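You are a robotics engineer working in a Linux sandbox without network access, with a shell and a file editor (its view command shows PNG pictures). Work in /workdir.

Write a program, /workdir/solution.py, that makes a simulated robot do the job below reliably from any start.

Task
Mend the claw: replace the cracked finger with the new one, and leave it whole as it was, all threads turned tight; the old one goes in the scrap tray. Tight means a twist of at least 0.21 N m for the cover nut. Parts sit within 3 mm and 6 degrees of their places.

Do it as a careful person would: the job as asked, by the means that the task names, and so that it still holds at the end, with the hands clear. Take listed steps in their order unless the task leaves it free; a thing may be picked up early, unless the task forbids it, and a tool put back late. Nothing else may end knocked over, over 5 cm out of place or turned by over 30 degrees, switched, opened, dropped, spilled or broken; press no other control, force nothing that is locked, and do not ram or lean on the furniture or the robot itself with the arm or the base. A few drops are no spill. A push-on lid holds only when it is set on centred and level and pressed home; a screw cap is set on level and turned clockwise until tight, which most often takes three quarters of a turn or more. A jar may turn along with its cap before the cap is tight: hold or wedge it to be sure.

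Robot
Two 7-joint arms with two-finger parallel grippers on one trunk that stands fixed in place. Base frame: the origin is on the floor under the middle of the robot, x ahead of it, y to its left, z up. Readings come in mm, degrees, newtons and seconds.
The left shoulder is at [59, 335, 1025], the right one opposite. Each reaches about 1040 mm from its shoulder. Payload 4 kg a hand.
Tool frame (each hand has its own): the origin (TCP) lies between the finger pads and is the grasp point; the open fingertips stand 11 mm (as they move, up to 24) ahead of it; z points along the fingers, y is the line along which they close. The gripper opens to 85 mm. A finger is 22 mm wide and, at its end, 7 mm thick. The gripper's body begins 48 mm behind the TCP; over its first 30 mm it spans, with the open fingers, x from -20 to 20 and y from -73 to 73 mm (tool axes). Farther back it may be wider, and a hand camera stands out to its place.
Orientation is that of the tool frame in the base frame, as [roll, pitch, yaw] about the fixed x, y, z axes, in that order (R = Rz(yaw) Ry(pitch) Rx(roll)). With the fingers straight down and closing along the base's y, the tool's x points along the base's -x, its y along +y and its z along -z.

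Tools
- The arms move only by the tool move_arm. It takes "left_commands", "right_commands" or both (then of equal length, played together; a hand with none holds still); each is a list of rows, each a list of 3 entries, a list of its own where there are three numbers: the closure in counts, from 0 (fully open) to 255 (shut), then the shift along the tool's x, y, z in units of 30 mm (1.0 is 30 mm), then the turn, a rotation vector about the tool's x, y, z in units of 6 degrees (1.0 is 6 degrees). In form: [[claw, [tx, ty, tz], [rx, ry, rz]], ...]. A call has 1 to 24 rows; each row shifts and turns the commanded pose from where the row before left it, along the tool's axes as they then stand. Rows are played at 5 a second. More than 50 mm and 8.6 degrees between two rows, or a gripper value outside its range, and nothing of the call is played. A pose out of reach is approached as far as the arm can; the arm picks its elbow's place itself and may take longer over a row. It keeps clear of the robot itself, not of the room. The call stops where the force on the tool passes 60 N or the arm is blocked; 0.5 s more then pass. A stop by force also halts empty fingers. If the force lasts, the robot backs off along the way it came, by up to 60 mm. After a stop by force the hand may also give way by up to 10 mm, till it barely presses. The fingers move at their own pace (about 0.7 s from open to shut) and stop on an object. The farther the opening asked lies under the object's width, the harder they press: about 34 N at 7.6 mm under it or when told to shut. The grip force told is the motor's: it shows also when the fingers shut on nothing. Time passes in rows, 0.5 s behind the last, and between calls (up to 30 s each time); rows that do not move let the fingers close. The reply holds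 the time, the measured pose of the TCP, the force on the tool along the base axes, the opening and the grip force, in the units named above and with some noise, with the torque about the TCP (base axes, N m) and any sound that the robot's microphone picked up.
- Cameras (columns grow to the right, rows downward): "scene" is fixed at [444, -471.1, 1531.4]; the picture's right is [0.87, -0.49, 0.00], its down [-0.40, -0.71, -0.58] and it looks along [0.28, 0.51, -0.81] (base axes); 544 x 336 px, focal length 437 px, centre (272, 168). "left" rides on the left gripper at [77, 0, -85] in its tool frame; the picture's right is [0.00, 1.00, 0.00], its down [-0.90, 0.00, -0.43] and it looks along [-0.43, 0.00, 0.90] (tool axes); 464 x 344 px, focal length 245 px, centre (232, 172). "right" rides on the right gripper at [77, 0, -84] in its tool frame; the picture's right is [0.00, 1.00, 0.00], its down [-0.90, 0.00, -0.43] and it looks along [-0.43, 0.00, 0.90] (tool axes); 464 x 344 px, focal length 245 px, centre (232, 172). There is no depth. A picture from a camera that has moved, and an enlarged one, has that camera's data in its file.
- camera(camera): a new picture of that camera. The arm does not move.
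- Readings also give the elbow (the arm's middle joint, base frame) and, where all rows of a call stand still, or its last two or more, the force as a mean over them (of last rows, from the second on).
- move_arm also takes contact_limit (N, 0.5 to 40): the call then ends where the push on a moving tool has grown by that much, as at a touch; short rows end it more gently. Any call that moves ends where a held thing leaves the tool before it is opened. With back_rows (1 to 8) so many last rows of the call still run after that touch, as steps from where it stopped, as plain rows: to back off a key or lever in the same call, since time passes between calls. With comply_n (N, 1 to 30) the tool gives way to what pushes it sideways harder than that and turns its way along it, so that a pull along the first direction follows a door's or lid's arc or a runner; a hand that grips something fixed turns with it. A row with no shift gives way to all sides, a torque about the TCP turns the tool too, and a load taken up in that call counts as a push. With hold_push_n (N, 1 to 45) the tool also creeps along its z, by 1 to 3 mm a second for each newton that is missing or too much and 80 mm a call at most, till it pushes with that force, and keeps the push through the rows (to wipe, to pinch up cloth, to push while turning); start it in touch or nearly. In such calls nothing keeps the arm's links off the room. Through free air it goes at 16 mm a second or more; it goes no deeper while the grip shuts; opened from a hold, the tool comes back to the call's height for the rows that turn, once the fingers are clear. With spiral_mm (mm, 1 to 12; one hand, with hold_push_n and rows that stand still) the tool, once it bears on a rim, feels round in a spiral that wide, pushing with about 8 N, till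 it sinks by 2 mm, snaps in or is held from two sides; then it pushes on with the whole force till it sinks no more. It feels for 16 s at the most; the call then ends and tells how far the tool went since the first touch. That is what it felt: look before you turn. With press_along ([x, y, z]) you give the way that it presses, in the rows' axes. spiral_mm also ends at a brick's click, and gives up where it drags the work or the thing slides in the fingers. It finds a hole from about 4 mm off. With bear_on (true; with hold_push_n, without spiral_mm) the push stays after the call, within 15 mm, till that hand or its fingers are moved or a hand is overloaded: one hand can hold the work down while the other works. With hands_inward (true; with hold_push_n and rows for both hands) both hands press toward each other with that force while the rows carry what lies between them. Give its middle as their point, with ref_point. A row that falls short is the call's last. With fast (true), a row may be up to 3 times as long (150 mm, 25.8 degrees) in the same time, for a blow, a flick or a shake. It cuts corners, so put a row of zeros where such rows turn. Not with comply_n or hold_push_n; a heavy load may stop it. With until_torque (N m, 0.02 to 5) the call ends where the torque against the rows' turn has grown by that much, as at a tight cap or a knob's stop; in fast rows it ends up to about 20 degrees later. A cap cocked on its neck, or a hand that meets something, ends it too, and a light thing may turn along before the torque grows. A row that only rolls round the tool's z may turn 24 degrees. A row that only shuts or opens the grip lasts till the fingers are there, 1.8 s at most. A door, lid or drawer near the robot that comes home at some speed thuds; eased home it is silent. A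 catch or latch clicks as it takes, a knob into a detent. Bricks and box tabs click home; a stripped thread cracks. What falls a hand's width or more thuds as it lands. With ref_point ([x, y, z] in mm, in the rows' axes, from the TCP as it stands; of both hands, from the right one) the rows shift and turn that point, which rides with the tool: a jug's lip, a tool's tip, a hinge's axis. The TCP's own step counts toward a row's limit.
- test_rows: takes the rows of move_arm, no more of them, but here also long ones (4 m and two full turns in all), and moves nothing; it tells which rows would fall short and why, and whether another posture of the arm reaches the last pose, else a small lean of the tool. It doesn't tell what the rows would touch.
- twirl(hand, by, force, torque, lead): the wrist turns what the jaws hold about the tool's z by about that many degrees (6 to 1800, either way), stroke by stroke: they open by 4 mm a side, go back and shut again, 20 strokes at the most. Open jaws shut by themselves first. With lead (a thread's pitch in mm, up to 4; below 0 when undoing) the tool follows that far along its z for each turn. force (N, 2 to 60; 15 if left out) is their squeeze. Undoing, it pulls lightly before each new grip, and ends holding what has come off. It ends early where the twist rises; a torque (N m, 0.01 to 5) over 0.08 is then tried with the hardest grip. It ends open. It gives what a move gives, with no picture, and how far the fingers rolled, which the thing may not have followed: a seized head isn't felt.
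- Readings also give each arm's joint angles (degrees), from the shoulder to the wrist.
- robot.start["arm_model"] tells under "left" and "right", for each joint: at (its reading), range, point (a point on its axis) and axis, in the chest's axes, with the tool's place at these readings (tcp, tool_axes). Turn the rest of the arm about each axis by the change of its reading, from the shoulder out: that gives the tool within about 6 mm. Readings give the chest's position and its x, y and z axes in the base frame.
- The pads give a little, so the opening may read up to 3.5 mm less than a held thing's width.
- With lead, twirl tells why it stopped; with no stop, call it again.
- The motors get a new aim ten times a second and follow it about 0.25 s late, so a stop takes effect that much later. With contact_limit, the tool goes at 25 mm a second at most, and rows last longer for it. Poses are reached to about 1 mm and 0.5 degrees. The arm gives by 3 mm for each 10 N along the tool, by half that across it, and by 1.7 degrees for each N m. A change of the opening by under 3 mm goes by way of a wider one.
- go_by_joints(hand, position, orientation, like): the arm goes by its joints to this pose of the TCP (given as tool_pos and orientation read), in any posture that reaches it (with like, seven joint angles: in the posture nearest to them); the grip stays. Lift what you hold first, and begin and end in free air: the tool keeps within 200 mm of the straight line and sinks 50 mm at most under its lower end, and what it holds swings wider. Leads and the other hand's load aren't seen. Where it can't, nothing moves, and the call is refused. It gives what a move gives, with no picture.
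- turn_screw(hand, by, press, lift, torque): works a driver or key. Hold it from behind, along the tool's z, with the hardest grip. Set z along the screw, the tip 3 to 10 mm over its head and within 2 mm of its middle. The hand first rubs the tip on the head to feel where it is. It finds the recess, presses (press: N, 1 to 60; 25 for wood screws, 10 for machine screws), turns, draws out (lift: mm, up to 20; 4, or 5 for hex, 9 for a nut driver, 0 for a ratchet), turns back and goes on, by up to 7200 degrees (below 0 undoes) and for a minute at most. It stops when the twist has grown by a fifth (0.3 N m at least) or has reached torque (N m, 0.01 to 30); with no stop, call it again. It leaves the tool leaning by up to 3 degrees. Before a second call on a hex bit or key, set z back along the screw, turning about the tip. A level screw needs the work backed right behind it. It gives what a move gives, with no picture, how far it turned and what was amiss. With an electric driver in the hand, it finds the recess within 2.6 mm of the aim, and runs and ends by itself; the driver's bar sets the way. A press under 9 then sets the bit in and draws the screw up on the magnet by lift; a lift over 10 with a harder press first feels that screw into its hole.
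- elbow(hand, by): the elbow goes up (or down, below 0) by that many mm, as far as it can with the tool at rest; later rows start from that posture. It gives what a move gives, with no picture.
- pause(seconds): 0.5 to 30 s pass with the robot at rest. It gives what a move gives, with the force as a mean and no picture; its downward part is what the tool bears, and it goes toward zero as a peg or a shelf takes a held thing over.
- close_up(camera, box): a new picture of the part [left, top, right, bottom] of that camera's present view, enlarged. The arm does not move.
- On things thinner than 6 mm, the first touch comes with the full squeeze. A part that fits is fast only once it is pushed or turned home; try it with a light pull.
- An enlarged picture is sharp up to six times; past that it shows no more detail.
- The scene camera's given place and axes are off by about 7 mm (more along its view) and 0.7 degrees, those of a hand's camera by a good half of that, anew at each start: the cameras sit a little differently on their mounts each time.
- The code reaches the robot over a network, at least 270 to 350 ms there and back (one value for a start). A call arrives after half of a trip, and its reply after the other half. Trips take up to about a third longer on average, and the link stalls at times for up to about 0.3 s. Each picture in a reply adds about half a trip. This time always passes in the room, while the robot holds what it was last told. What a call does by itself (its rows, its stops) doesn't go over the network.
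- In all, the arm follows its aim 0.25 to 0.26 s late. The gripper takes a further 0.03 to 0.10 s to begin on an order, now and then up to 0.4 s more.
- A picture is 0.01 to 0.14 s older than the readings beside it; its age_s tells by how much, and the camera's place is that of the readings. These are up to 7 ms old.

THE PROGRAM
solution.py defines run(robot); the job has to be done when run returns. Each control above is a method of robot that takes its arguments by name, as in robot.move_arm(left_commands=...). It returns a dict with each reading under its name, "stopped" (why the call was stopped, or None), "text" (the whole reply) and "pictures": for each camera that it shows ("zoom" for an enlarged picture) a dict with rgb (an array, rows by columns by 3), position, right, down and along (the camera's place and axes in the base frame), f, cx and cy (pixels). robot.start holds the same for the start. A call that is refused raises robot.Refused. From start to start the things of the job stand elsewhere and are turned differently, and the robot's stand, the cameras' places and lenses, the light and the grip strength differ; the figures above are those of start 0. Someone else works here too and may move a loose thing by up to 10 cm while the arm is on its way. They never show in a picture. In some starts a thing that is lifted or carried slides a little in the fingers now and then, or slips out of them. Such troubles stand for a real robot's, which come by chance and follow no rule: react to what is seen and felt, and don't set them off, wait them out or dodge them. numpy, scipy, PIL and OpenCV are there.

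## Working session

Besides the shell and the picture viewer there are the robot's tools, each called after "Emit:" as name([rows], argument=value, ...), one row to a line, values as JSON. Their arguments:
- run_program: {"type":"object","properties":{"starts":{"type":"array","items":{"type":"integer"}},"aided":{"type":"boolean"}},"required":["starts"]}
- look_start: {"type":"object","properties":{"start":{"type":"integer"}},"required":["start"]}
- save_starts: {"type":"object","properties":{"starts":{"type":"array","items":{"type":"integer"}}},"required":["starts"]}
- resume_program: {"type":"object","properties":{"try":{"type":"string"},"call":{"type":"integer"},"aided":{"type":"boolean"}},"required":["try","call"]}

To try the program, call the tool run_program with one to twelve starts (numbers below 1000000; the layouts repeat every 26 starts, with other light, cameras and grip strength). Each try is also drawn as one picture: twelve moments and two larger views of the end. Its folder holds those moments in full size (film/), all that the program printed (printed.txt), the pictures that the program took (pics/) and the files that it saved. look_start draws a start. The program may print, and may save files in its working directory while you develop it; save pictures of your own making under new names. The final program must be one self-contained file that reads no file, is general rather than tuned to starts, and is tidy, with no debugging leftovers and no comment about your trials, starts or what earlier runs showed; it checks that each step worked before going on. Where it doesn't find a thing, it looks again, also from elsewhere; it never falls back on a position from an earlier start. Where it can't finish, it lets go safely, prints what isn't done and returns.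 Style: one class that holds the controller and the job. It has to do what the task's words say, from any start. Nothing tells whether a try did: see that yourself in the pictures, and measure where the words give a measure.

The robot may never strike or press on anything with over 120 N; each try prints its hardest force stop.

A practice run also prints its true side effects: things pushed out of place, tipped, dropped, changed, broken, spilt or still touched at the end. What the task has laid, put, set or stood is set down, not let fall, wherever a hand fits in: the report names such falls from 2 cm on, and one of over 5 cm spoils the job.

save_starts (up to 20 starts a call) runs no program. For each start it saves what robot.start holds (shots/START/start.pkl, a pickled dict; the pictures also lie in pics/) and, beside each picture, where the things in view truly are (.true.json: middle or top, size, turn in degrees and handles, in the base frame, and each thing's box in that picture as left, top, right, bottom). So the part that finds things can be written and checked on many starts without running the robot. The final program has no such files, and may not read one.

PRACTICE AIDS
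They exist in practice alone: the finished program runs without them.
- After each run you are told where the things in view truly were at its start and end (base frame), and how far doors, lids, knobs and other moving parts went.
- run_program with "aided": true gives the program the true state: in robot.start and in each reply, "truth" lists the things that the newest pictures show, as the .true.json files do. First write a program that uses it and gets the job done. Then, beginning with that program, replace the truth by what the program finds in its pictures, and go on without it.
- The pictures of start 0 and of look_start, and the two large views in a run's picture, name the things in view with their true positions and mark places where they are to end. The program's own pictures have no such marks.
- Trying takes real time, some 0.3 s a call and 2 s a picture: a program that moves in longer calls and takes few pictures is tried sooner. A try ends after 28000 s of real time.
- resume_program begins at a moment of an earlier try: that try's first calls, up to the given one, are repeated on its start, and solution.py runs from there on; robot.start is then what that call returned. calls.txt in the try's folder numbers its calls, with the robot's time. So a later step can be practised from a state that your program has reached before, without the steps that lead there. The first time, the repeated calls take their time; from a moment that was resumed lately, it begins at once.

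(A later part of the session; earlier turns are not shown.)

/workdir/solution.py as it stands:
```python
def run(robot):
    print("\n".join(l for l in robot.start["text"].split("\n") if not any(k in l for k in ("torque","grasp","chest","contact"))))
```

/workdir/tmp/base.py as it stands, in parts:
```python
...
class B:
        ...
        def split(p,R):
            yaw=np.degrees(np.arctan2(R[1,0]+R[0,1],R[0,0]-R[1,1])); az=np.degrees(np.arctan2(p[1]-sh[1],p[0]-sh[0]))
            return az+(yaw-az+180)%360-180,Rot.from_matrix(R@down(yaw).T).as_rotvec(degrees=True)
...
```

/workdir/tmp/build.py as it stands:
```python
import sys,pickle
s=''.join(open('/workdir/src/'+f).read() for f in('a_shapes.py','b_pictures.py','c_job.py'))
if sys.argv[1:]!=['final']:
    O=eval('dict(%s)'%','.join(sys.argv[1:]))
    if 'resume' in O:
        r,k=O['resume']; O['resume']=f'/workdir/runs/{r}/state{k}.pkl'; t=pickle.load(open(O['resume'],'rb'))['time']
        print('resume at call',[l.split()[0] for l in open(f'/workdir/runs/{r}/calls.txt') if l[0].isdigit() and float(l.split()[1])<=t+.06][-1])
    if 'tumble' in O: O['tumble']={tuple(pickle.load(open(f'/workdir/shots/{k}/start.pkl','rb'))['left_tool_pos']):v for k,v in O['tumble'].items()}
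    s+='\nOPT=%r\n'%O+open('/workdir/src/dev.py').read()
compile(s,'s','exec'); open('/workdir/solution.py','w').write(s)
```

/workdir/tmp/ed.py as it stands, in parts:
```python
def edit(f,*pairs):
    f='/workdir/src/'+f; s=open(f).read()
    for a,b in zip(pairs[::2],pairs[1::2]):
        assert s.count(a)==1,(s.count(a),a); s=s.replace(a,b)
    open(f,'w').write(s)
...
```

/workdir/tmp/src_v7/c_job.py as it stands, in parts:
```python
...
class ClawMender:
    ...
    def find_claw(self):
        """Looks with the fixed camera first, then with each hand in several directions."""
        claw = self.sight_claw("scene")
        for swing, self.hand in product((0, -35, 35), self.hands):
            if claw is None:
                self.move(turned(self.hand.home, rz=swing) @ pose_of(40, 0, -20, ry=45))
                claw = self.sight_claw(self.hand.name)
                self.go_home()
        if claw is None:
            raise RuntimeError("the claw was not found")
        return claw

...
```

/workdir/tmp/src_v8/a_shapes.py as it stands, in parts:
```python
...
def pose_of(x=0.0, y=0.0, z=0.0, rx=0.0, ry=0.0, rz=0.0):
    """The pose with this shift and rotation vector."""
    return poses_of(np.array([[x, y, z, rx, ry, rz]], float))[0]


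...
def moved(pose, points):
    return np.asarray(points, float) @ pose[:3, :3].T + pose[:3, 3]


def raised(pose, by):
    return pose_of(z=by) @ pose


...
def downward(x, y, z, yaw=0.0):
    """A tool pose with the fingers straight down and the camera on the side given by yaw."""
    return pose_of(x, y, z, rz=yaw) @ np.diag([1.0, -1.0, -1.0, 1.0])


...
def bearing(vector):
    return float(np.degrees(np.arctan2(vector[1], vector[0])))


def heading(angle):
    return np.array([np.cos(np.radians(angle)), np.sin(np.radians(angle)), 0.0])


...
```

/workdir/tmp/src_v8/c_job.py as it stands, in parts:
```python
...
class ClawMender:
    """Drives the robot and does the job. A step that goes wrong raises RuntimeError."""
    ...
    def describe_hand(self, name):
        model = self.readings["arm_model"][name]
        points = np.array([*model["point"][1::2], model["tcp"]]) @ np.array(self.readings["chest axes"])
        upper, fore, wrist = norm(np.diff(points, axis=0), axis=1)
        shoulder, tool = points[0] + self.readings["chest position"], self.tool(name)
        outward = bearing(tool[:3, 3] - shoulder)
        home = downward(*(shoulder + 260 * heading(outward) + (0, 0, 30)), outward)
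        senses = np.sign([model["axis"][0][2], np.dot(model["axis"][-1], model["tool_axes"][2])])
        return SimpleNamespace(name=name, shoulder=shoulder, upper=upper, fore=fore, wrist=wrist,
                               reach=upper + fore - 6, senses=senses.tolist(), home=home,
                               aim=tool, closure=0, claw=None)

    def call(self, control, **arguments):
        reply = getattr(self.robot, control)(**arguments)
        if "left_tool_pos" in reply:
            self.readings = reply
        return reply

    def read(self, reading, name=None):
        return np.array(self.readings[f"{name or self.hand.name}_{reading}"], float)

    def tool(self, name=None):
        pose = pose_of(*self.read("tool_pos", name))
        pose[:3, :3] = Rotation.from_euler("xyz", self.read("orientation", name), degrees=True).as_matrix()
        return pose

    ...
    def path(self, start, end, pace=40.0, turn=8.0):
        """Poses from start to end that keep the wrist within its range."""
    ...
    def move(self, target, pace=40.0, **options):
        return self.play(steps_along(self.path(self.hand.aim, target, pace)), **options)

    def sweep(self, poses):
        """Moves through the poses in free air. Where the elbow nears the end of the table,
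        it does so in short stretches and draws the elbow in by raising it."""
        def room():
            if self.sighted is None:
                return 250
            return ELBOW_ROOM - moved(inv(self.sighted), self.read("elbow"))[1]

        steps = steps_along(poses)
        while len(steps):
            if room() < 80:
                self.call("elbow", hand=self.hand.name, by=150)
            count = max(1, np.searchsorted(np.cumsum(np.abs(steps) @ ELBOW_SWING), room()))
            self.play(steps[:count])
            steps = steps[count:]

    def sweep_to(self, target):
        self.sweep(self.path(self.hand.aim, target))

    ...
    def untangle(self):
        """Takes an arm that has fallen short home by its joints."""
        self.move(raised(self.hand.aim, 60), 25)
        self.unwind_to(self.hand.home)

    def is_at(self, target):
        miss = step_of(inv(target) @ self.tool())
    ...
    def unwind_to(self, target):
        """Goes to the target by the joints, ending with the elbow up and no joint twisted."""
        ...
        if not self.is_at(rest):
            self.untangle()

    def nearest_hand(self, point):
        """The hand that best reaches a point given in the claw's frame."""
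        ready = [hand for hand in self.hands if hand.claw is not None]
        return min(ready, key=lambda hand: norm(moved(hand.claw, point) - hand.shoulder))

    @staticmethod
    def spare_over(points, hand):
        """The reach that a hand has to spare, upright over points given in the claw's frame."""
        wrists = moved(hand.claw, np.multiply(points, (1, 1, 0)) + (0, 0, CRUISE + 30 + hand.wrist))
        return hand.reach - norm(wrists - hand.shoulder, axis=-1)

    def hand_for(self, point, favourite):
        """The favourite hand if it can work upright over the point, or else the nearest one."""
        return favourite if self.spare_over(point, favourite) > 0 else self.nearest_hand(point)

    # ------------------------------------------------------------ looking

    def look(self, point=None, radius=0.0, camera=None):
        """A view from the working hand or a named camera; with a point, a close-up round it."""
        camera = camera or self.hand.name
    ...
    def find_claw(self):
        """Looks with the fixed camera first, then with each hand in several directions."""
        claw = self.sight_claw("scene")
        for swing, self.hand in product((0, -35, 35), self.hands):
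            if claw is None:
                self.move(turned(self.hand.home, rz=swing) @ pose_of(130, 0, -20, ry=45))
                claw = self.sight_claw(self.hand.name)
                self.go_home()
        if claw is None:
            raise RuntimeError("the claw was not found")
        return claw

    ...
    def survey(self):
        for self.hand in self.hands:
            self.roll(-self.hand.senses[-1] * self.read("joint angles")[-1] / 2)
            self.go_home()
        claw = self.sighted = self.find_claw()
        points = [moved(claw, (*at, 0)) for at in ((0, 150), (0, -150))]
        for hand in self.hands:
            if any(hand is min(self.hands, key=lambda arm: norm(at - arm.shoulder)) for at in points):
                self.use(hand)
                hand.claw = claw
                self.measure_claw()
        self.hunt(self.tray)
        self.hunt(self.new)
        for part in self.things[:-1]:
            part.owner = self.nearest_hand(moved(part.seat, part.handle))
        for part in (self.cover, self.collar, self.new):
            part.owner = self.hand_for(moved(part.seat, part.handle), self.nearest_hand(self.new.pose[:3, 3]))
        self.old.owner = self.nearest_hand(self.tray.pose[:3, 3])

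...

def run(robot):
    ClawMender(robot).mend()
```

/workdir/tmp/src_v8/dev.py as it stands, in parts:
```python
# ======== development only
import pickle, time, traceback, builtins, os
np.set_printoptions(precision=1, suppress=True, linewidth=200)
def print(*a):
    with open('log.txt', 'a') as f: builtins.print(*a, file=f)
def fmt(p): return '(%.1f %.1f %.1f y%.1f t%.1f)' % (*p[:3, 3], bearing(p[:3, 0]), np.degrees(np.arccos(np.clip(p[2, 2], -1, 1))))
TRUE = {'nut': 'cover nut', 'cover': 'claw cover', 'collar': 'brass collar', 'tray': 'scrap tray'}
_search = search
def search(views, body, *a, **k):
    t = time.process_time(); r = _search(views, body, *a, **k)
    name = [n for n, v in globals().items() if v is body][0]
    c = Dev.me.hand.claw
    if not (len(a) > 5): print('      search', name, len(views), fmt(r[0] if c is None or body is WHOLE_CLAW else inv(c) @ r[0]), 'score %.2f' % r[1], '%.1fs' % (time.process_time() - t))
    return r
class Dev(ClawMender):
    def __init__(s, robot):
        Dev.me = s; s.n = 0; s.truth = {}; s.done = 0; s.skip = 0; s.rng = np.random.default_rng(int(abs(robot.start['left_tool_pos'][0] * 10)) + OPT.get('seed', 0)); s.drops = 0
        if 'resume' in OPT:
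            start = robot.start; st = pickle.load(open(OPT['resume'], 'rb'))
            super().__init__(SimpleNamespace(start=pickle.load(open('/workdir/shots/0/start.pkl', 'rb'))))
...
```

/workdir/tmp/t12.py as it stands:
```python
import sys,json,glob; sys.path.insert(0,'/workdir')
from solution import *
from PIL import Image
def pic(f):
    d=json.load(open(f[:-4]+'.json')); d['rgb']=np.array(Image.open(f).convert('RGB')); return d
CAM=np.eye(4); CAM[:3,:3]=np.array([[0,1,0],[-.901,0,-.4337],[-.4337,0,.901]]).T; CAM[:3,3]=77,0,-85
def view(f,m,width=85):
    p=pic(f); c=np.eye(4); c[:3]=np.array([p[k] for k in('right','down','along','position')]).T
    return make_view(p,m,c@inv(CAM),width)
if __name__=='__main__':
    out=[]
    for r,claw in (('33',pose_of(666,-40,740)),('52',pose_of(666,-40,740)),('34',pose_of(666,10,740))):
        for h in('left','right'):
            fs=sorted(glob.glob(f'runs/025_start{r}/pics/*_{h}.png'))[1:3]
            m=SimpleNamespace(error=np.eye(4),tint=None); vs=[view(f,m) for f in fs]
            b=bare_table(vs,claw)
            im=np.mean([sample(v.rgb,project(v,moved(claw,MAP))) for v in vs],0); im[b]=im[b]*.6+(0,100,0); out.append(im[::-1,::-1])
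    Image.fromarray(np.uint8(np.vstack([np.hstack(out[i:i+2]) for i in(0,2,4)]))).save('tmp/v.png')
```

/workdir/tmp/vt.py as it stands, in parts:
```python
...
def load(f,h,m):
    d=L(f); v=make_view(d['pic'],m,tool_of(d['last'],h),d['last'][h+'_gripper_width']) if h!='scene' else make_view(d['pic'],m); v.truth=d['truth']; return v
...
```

View /workdir/runs/042_start116/film.png

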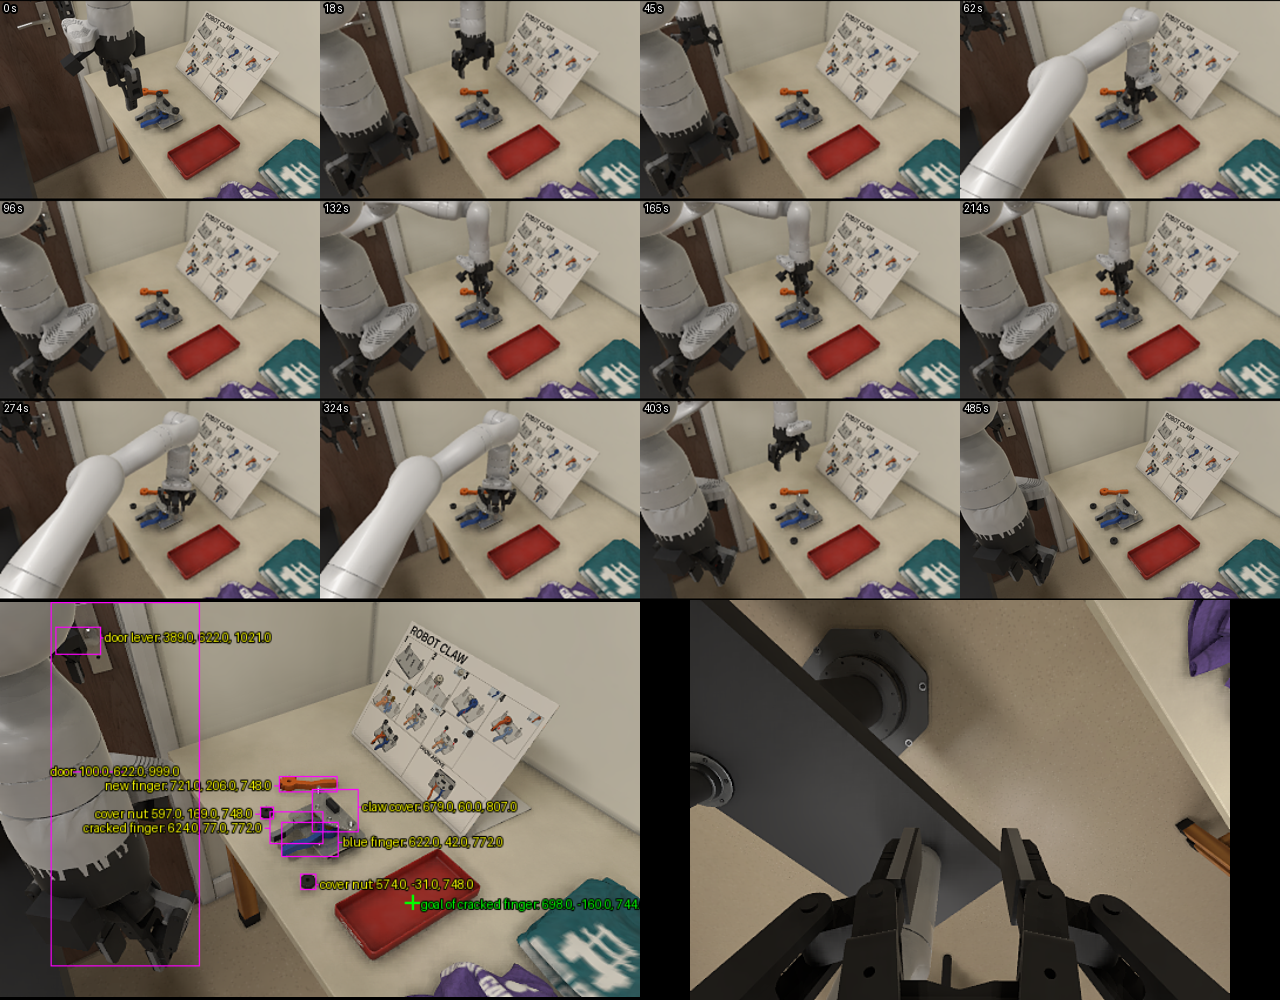

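Emit:
resume_program(try="042_start116", call=147)

```text
start 116: the program ran to its end; ended at 374 s after 0 calls; force stops 0; side effects: none; picture: runs/043_start116/film.png
truly, at the start (base frame, mm): blue finger middle [622.0, 42.0, 772.0], turned -90.0 degrees; new finger middle [721.0, 206.0, 748.0], turned 58.0 degrees; brass collar middle [666.0, 80.0, 788.0], turned -90.0 degrees; brass collar middle [666.0, 40.0, 788.0], turned -90.0 degrees; claw cover middle [679.0, 60.0, 807.0], turned -90.0 degrees; cover nut middle [692.0, 116.0, 809.0], turned -90.0 degrees; cover nut middle [692.0, 4.0, 809.0], turned -90.0 degrees; cracked finger middle [624.0, 77.0, 772.0], turned -90.0 degrees; scrap top [698.0, -160.0, 744.0], turned -90.0 degrees; door lever middle [389.0, 622.0, 1021.0], turned to -0.0 degrees (shut 0.0, open 40.0); scrap tray middle [698.0, -160.0, 752.0], turned -90.0 degrees
truly, at the end (base frame, mm): blue finger middle [622.0, 42.0, 772.0], turned -90.0 degrees; new finger middle [721.0, 206.0, 748.0], turned 58.0 degrees; brass collar middle [666.0, 80.0, 788.0], turned -90.0 degrees; claw cover middle [679.0, 60.0, 807.0], turned -90.0 degrees; cover nut middle [597.0, 169.0, 748.0], turned -75.0 degrees; cover nut middle [574.0, -31.0, 748.0], turned 169.0 degrees; cracked finger middle [624.0, 77.0, 772.0], turned -90.0 degrees; scrap top [698.0, -160.0, 744.0], turned -90.0 degrees; scrap tray middle [698.0, -160.0, 752.0], turned -90.0 degrees; leaflet middle [998.0, 99.0, 873.0], turned -94.0 degrees
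truly, parts that move: door lever turns from 0 (shut) to 40 (open) degrees: -0 at the start, -0 to -0 on the way, -0 at the end; door turns from 0 (shut) to 100 (open) degrees: 0 at the start, 0 to 0 on the way, 0 at the end
time_s: 374.1
left_tool_pos: [637.6, 94.9, 907.7]
left_orientation: [-179.8, -0.5, -65.9]
left_gripper_width: 84.8
left_joint angles: [175.4, -72.4, 89.4, 58.0, 75.4, 99.2, 11.2]
left_elbow: [458.3, 350.1, 1159.9]
left hand out of reach, approached as far as the arm can: row 2 (row 2: joint 1 at its end (1 is at the shoulder); short by 23.0 mm and 8.0 degrees)
right_tool_pos: [286.7, -212.6, 1053.4]
right_orientation: [180.0, 0.1, 46.3]
right_gripper_width: 38.1
right_joint angles: [-22.3, -8.0, -41.9, 110.2, -5.5, 75.9, 28.3]
right_elbow: [0.8, -312.9, 1440.4]
left joints allow a turn about the tool's z of: [160.0, -180.0]
```

```bash
cd /workdir && grep -c elbow runs/042_*/calls.txt runs/033_*/calls.txt | sed 's/runs.//; s/.calls.txt//' | tr '\n' ' '; echo; grep "elbow\|go_by" runs/042_start116/calls.txt | head -12 | tr '\n' ';'; cat tmp/t13.py
```

```text
042_start116:9 042_start117:4 042_start118:0 042_start119:7 042_start120:0 042_start121:0 042_start122:0 042_start123:1 042_start124:3 042_start126:0 042_start128:4 042_start138:1 033_start104:0 033_start105:0 033_start106:0 033_start107:0 033_start108:0 033_start109:0 033_start110:0 033_start111:0 033_start112:0 033_start113:0 033_start114:0 033_start115:0 
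149 378.5 s go_by_joints;150 381.6 s elbow;156 391.6 s go_by_joints;157 396.1 s elbow;162 406.1 s go_by_joints;163 409.7 s elbow;168 419.4 s go_by_joints;169 422.8 s elbow;174 434.0 s go_by_joints;175 437.4 s elbow;180 446.9 s go_by_joints;181 450.1 s elbow;from t12 import *
np.set_printoptions(precision=2,suppress=True)
m=SimpleNamespace(error=np.eye(4),tint=None)
for f in('274_right','276_right','283_right'):
    print(f,view(f'runs/025_start33/pics/{f}.png',m).tool[:3,3])
def calib(r,h,claw):
    allf=sorted(glob.glob(f'runs/{r}/pics/*.png')); w=[f for f in allf if f.endswith(h+'.png')][1:3]; i=allf.index(w[0])
    m=SimpleNamespace(error=np.eye(4),tint=None); ws=[view(f,m) for f in w]
    zs=[view(f,m) for f in allf[i:i+7] if 'zoom' in f]
    rough=[search([v],WHOLE_CLAW,[claw],(30,30,30,0,0,10),16)[0] for v in zs[:2]]
    m.error=pose_of(*np.mean([v.camera[:3,:3].T@(claw-p)[:3,3] for v,p in zip(zs,rough)],0))
    for _ in range(2): claw=refine(zs,WHOLE_CLAW,claw,(20,20,0,0,0,10),(),(3,2,1.5,1,.7,.5,.4),m)
    return m,claw,ws
if __name__=='__main__':
  out=[]
  for h in('left','right'):
    m,claw,vs=calib('025_start33',h,pose_of(666,-40,740)); print(step_of(claw),step_of(m.error))
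    b=bare_table(vs,claw)
    im=np.mean([sample(v.rgb,project(v,moved(claw,MAP))) for v in vs],0); im[b]=im[b]*.6+(0,100,0); out.append(im[::-1,::-1])
  Image.fromarray(np.uint8(np.hstack(out))).save('tmp/v.png')
```

```bash
cd /workdir; python - <<'E'
import sys; sys.path.insert(0,'tmp')
from ed import *
edit('c_job.py',
"""        outward = bearing(tool[:3, 3] - shoulder)
        home = downward(*(shoulder + 260 * heading(outward) + (0, 0, 30)), outward)
""","""        home = self.rest_toward(tool[:3, 3], shoulder)
""",
"    def call(self, control, **arguments):",'''    @staticmethod
    def rest_toward(point, shoulder):
        """Where a hand rests: drawn back from the point, with the elbow still ahead of the shoulder."""
        outward = bearing(point - shoulder)
        return downward(*(shoulder + 355 * heading(outward) + (0, 0, 30)), outward)

    def call(self, control, **arguments):''',
"""        claw = self.sighted = self.find_claw()
""","""        claw = self.sighted = self.find_claw()
        for hand, side in zip(self.hands, (290, -290)):
            hand.home = self.rest_toward(moved(claw, (0, side, 0)), hand.shoulder)
""")
E
python tmp/build.py final && python - <<'E'
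s=open('solution.py').read()
s=s[:s.index('def run(robot)')]+'''
import pickle
np.set_printoptions(precision=0, suppress=True)
def run(robot):
    c = ClawMender(SimpleNamespace(start=pickle.load(open('/workdir/shots/2/start.pkl', 'rb'))))
    c.robot, c.readings = robot, robot.start
    L, R = c.hands
    for h in c.hands: h.aim = c.tool(h.name)
    def say(t):
        print(t, c.hand.name, c.read('tool_pos'), c.read('joint angles'), c.read('elbow'), [l[:160] for l in c.readings['text'].split('\\n') if not l.startswith(('left_','right_','chest','time')) and 'allow' not in l])
    c.hand = L
    for name, f in [('untangle', c.untangle), ('again', lambda: c.unwind_to(L.home)), ('elbow', lambda: c.call('elbow', hand='left', by=150)), ('again', lambda: c.unwind_to(L.home)),
                    ('elbow', lambda: c.call('elbow', hand='left', by=150)), ('again', lambda: c.unwind_to(L.home)),
                    ('far', lambda: c.unwind_to(L.home @ pose_of(80))), ('near', lambda: c.unwind_to(L.home @ pose_of(-45))), ('again', lambda: c.unwind_to(L.home))]:
        try: f(); say(name)
        except robot.Refused as e: print(name, 'refused', e)
'''
open('solution.py','w').write(s)
E
```

```text
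(no output)
```

Emit:
resume_program(try="042_start116", call=147)

```text
start 116: the program ran to its end; ended at 399 s after 10 calls; force stops 0; side effects: none; picture: runs/044_start116/film.png
truly, at the start (base frame, mm): blue finger middle [622.0, 42.0, 772.0], turned -90.0 degrees; new finger middle [721.0, 206.0, 748.0], turned 58.0 degrees; brass collar middle [666.0, 80.0, 788.0], turned -90.0 degrees; brass collar middle [666.0, 40.0, 788.0], turned -90.0 degrees; claw cover middle [679.0, 60.0, 807.0], turned -90.0 degrees; cover nut middle [692.0, 116.0, 809.0], turned -90.0 degrees; cover nut middle [692.0, 4.0, 809.0], turned -90.0 degrees; cracked finger middle [624.0, 77.0, 772.0], turned -90.0 degrees; scrap top [698.0, -160.0, 744.0], turned -90.0 degrees; door lever middle [389.0, 622.0, 1021.0], turned to -0.0 degrees (shut 0.0, open 40.0); scrap tray middle [698.0, -160.0, 752.0], turned -90.0 degrees
truly, at the end (base frame, mm): pinion middle [701.0, 80.0, 772.0], turned -75.0 degrees; blue finger middle [622.0, 42.0, 772.0], turned -90.0 degrees; new finger middle [721.0, 206.0, 748.0], turned 58.0 degrees; claw cover middle [679.0, 60.0, 807.0], turned -90.0 degrees; cover nut middle [597.0, 169.0, 748.0], turned -75.0 degrees; cover nut middle [574.0, -31.0, 748.0], turned 169.0 degrees; cracked finger middle [624.0, 77.0, 772.0], turned -90.0 degrees; scrap top [698.0, -160.0, 744.0], turned -90.0 degrees; door lever middle [389.0, 622.0, 1021.0], turned to -0.0 degrees (shut 0.0, open 40.0)
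truly, parts that move: door lever turns from 0 (shut) to 40 (open) degrees: -0 at the start, -0 to -0 on the way, -0 at the end; door turns from 0 (shut) to 100 (open) degrees: -0 at the start, -0 to -0 on the way, -0 at the end
untangle left [ 597.  283. 1101.] [140. -57.  72.  71.  60.  98.  -8.] [ 333.  547. 1260.] ['the left upper arm leant on something, up to 39 N', 'stops so far: 1', 'stopped (left hand): the arm was blocked (upper arm on something outside); the commanded pose is now the measured one']
again left [ 593.  265. 1109.] [141. -56.  72.  71.  59.  97.  -9.] [ 336.  539. 1262.] ['the left upper arm leant on something, up to 62 N', 'hardest press of base, trunk or arm so far: 60 N', 'stops so far: 2', 'stopped (left hand): the arm was blocked (upper arm on something outside); the commanded pose is now the measured one']
elbow left [ 593.  264. 1109.] [155. -24. 146.  71.   1.  76.  31.] [ 223.  388. 1406.] ['hardest press of base, trunk or arm so far: 60 N', 'stops so far: 2']
again left [ 409.  278. 1054.] [12.  6.  4. 98. -1. 75.  2.] [ 107.  326. 1445.] ['hardest press of base, trunk or arm so far: 60 N', 'stops so far: 2']
elbow left [ 409.  278. 1055.] [12.  6.  4. 98. -1. 75.  2.] [ 107.  326. 1445.] ['left hand out of reach, approached as far as the arm can: row 1', 'hardest press of base, trunk or arm so far: 60 N', 'stops so far: 2']
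again left [ 409.  278. 1055.] [12.  6.  4. 98. -1. 75.  2.] [ 107.  326. 1445.] ['hardest press of base, trunk or arm so far: 60 N', 'stops so far: 2']
far left [ 488.  265. 1054.] [ 9. 17.  0. 84. -0. 78.  1.] [ 184.  316. 1427.] ['hardest press of base, trunk or arm so far: 60 N', 'stops so far: 2']
near left [ 363.  286. 1054.] [  8.   0.  -0. 105.  -0.  75.   2.] [  61.  334. 1446.] ['hardest press of base, trunk or arm so far: 60 N', 'stops so far: 2']
again left [ 408.  278. 1054.] [ 8.  6. -0. 98. -0. 75.  2.] [ 107.  328. 1441.] ['hardest press of base, trunk or arm so far: 60 N', 'stops so far: 2']
```

```bash
cd /workdir && python - <<'E'
import sys; sys.path.insert(0,'tmp')
from ed import *
edit('c_job.py',
"""        self.move(raised(self.hand.aim, 60), 25)
        self.unwind_to(self.hand.home)
""","""        self.move(raised(self.hand.aim, 60), 25)
        self.raise_elbow()
        self.unwind_to(self.hand.home)
""",
'''    def sweep(self, poses):
        """Moves through the poses in free air. Where the elbow nears the end of the table,
        it does so in short stretches and draws the elbow in by raising it."""''',
'''    def raise_elbow(self):
        """Draws the elbow in over the line from the shoulder to the wrist."""
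        self.call("elbow", hand=self.hand.name, by=300)

    def sweep(self, poses):
        """Moves through the poses in free air, in short stretches where the elbow nears the end
        of the table. The elbow is raised when it gets there or the upper arm has twisted far."""''',
"""            if room() < 80:
                self.call("elbow", hand=self.hand.name, by=150)
""","""            if room() < 80 or abs(self.read("joint angles")[2]) > 70:
                self.raise_elbow()
""","pose_of(130, 0, -20, ry=45)","pose_of(40, 0, -20, ry=45)")
E
cat > tmp/probe.py <<'E'
import sys
s=open('solution.py').read()
s=s[:s.index('def run(robot)')]+'''
import pickle
np.set_printoptions(precision=0, suppress=True)
def run(robot):
    c = ClawMender(SimpleNamespace(start=pickle.load(open('/workdir/shots/8/start.pkl', 'rb'))))
    c.robot, c.readings = robot, robot.start
    L, R = c.hands
    for h in c.hands: h.aim = c.tool(h.name)
    call = c.call
    def say(t, **k):
        r = call(t, **k)
        print(t, c.hand.name, c.read('tool_pos'), c.read('joint angles'), c.read('elbow'), [l[:160] for l in c.readings['text'].split('\\n') if not l.startswith(('left_','right_','chest','time')) and 'allow' not in l])
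        return r
    c.call = say
    c.hand = max(c.hands, key=lambda h: abs(c.read('joint angles', h.name)[2]))
    c.untangle()
'''
open('solution.py','w').write(s)
E
python tmp/build.py final && python tmp/probe.py
```

```text
(no output)
```

Emit:
resume_program(try="042_start116", call=147)

```text
start 116: the program ran to its end; ended at 385 s after 3 calls; force stops 0; side effects: none; picture: runs/045_start116/film.png
truly, at the start (base frame, mm): blue finger middle [622.0, 42.0, 772.0], turned -90.0 degrees; new finger middle [721.0, 206.0, 748.0], turned 58.0 degrees; brass collar middle [666.0, 80.0, 788.0], turned -90.0 degrees; brass collar middle [666.0, 40.0, 788.0], turned -90.0 degrees; claw cover middle [679.0, 60.0, 807.0], turned -90.0 degrees; cover nut middle [692.0, 116.0, 809.0], turned -90.0 degrees; cover nut middle [692.0, 4.0, 809.0], turned -90.0 degrees; cracked finger middle [624.0, 77.0, 772.0], turned -90.0 degrees; scrap top [698.0, -160.0, 744.0], turned -90.0 degrees; door lever middle [389.0, 622.0, 1021.0], turned to -0.0 degrees (shut 0.0, open 40.0); scrap tray middle [698.0, -160.0, 752.0], turned -90.0 degrees
truly, at the end (base frame, mm): pinion middle [701.0, 80.0, 772.0], turned -75.0 degrees; blue finger middle [622.0, 42.0, 772.0], turned -90.0 degrees; new finger middle [721.0, 206.0, 748.0], turned 58.0 degrees; claw cover middle [679.0, 60.0, 807.0], turned -90.0 degrees; cover nut middle [597.0, 169.0, 748.0], turned -75.0 degrees; cover nut middle [574.0, -31.0, 748.0], turned 169.0 degrees; cracked finger middle [624.0, 77.0, 772.0], turned -90.0 degrees; scrap top [698.0, -160.0, 744.0], turned -90.0 degrees; door lever middle [389.0, 622.0, 1021.0], turned to -0.0 degrees (shut 0.0, open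 40.0)
truly, parts that move: door lever turns from 0 (shut) to 40 (open) degrees: -0 at the start, -0 to -0 on the way, -0 at the end
move_arm left [638.  97. 914.] [176. -72.  89.  57.  75. 100.  12.] [ 458.  349. 1160.] ['left hand out of reach, approached as far as the arm can: row 1 (row 1: joint 1 at its end (1 is at the shoulder); short by 14.0 mm and 0.0 degrees)']
elbow left [638.  97. 914.] [175. -69.  95.  58.  70.  96.  13.] [ 451.  347. 1178.] ['left hand out of reach, approached as far as the arm can: row 1']
go_by_joints left [ 407.  263. 1054.] [11.  7.  0. 98.  0. 75.  1.] [ 109.  326. 1442.] []
```

Emit:
resume_program(try="033_start112", call=211)

```text
start 112: the program ran to its end; ended at 527 s after 3 calls; force stops 0; side effects: none; picture: runs/046_start112/film.png
truly, at the start (base frame, mm): blue finger middle [622.0, -8.0, 772.0], turned -90.0 degrees; new finger middle [821.0, -21.0, 748.0], turned 37.0 degrees; brass collar middle [666.0, 30.0, 788.0], turned -90.0 degrees; brass collar middle [666.0, -10.0, 788.0], turned -90.0 degrees; claw cover middle [679.0, 10.0, 807.0], turned -90.0 degrees; cover nut middle [692.0, 66.0, 809.0], turned -90.0 degrees; cover nut middle [692.0, -46.0, 809.0], turned -90.0 degrees; cracked finger middle [624.0, 27.0, 772.0], turned -90.0 degrees; scrap top [698.0, -210.0, 744.0], turned -90.0 degrees; scrap tray middle [698.0, -210.0, 752.0], turned -90.0 degrees; door lever middle [389.0, 572.0, 1021.0], turned to -0.0 degrees (shut 0.0, open 40.0); purple t-shirt middle [662.0, -454.0, 764.0], its own corners (two of the hem, then the upper outer ends) [[594.0, -465.0, 741.0], [619.0, -462.0, 742.0], [695.0, -499.0, 741.0], [587.0, -345.0, 741.0]], the middle of its top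 edge [708.0, -404.0, 742.0], 20% lying open
truly, at the end (base frame, mm): pinion middle [701.0, 30.0, 772.0], turned -75.0 degrees; blue finger middle [622.0, -8.0, 772.0], turned -90.0 degrees; new finger middle [563.0, 113.0, 748.0], turned 30.0 degrees; brass collar middle [676.0, 191.0, 748.0], turned -119.0 degrees; brass collar middle [666.0, -10.0, 788.0], turned -90.0 degrees; claw cover middle [587.0, 212.0, 750.0], turned -103.0 degrees; cover nut middle [646.0, 141.0, 748.0], turned -72.0 degrees; cover nut middle [575.0, -93.0, 748.0], turned -152.0 degrees; cracked finger middle [698.0, -209.0, 752.0], turned -94.0 degrees; scrap top [698.0, -210.0, 744.0], turned -90.0 degrees; purple t-shirt middle [662.0, -454.0, 764.0], its own corners (two of the hem, then the upper outer ends) [[594.0, -465.0, 741.0], [619.0, -462.0, 742.0], [695.0, -499.0, 741.0], [587.0, -345.0, 741.0]], the middle of its top edge [708.0, -404.0, 742.0], 20% lying open; scrap tray middle [698.0, -210.0, 752.0], turned -90.0 degrees
truly, parts that move: door lever turns from 0 (shut) to 40 (open) degrees: -0 at the start, -0 to -0 on the way, -0 at the end
move_arm right [545. 108. 903.] [ 38.  78. -93.  32. 102. 115.  54.] [ 391.  -88. 1123.] []
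elbow right [545. 108. 903.] [ 40.  68. -51.  32.  63. 102.  56.] [ 365.  -83. 1186.] ['right hand out of reach, approached as far as the arm can: row 1']
go_by_joints right [ 406. -269. 1055.] [ 8.  6. -2. 98.  0. 75.  1.] [ 107. -330. 1444.] []
```

```bash
cd /workdir && python - <<'E'
import sys; sys.path.insert(0,'tmp')
from ed import *
edit('c_job.py',
'''        """Takes an arm that has fallen short home by its joints."""
        self.move(raised(self.hand.aim, 60), 25)
''','''        """Draws back an arm that has fallen short, and gives it its usual posture again."""
        self.move(raised(self.hand.aim, 60), 25)
        self.sweep_to(self.hand.home)
''')
E
F=""; for s in 117 120 122; do L=($(ls runs/042_start$s/pics/*.png)); for i in ${!L[@]}; do n=$(basename ${L[$i]}); if [[ $n != *zoom* && $((10#${n:0:3})) -gt 100 ]]; then F="$F ${L[$((i-1))]} ${L[$i]} ${L[$((i+1))]}"; break; fi; done; done; python tmp/mon.py tmp/m.png 3 0.75 $F
```

```text
(no output)
```

View /workdir/tmp/m.png

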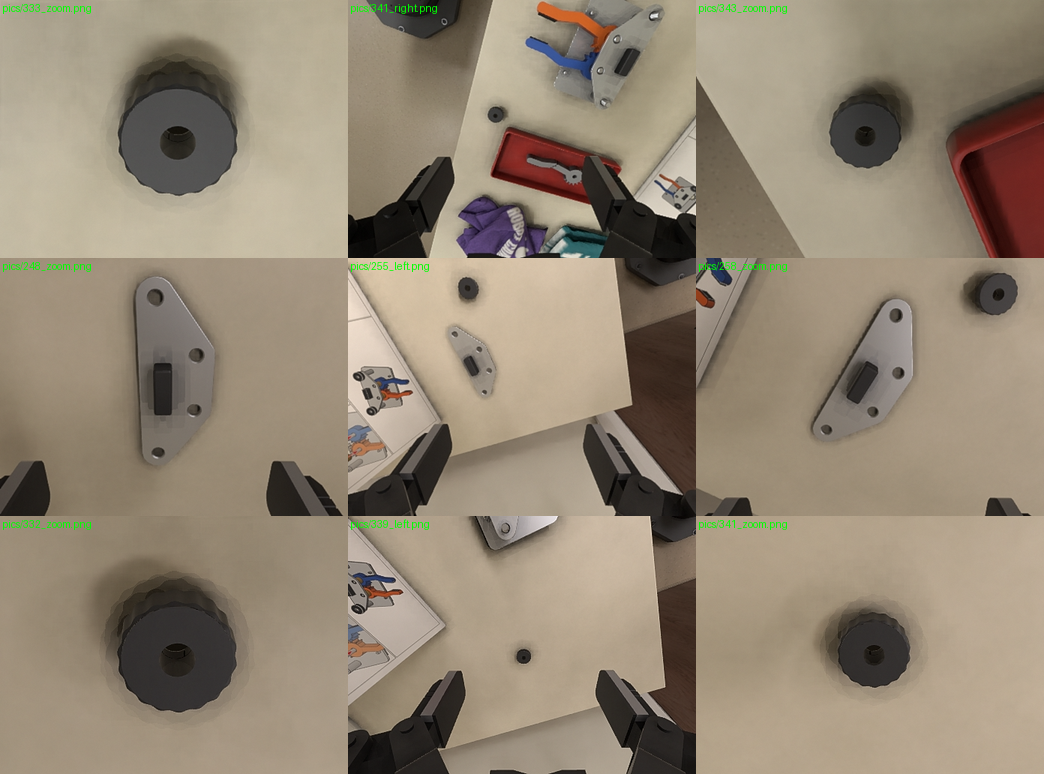

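```bash
cd /workdir && python - <<'E'
import json,numpy as np
from PIL import Image
def at(f):
    j=json.load(open(f+'.json')); w,h=Image.open(f+'.png').size
    d=np.array(j['along'])+np.array(j['right'])*(w/2-j['cx'])/j['f']+np.array(j['down'])*(h/2-j['cy'])/j['f']
    p=np.array(j['position']); return (p+d*(748-p[2])/d[2])[:2]
for s,a,b in((117,333,343),(120,248,258),(122,333,341)):
    A,B=[at(f'runs/042_start{s}/pics/{n}_zoom') for n in(a,b)]; print(s,A.round(),B.round(),np.linalg.norm(A-B).round())
E
python tmp/build.py final && awk 'length>110' solution.py; cp -r src tmp/src_v9; cp solution.py tmp/final_v9.py
```

```text
117 [ 580. -130.] [ 553. -187.] 64.0
120 [458. 632.] [514. 685.] 77.0
Traceback (most recent call last):
  File "<stdin>", line 8, in <module>
  File "<stdin>", line 4, in at
FileNotFoundError: [Errno 2] No such file or directory: 'runs/042_start122/pics/333_zoom.json'
```

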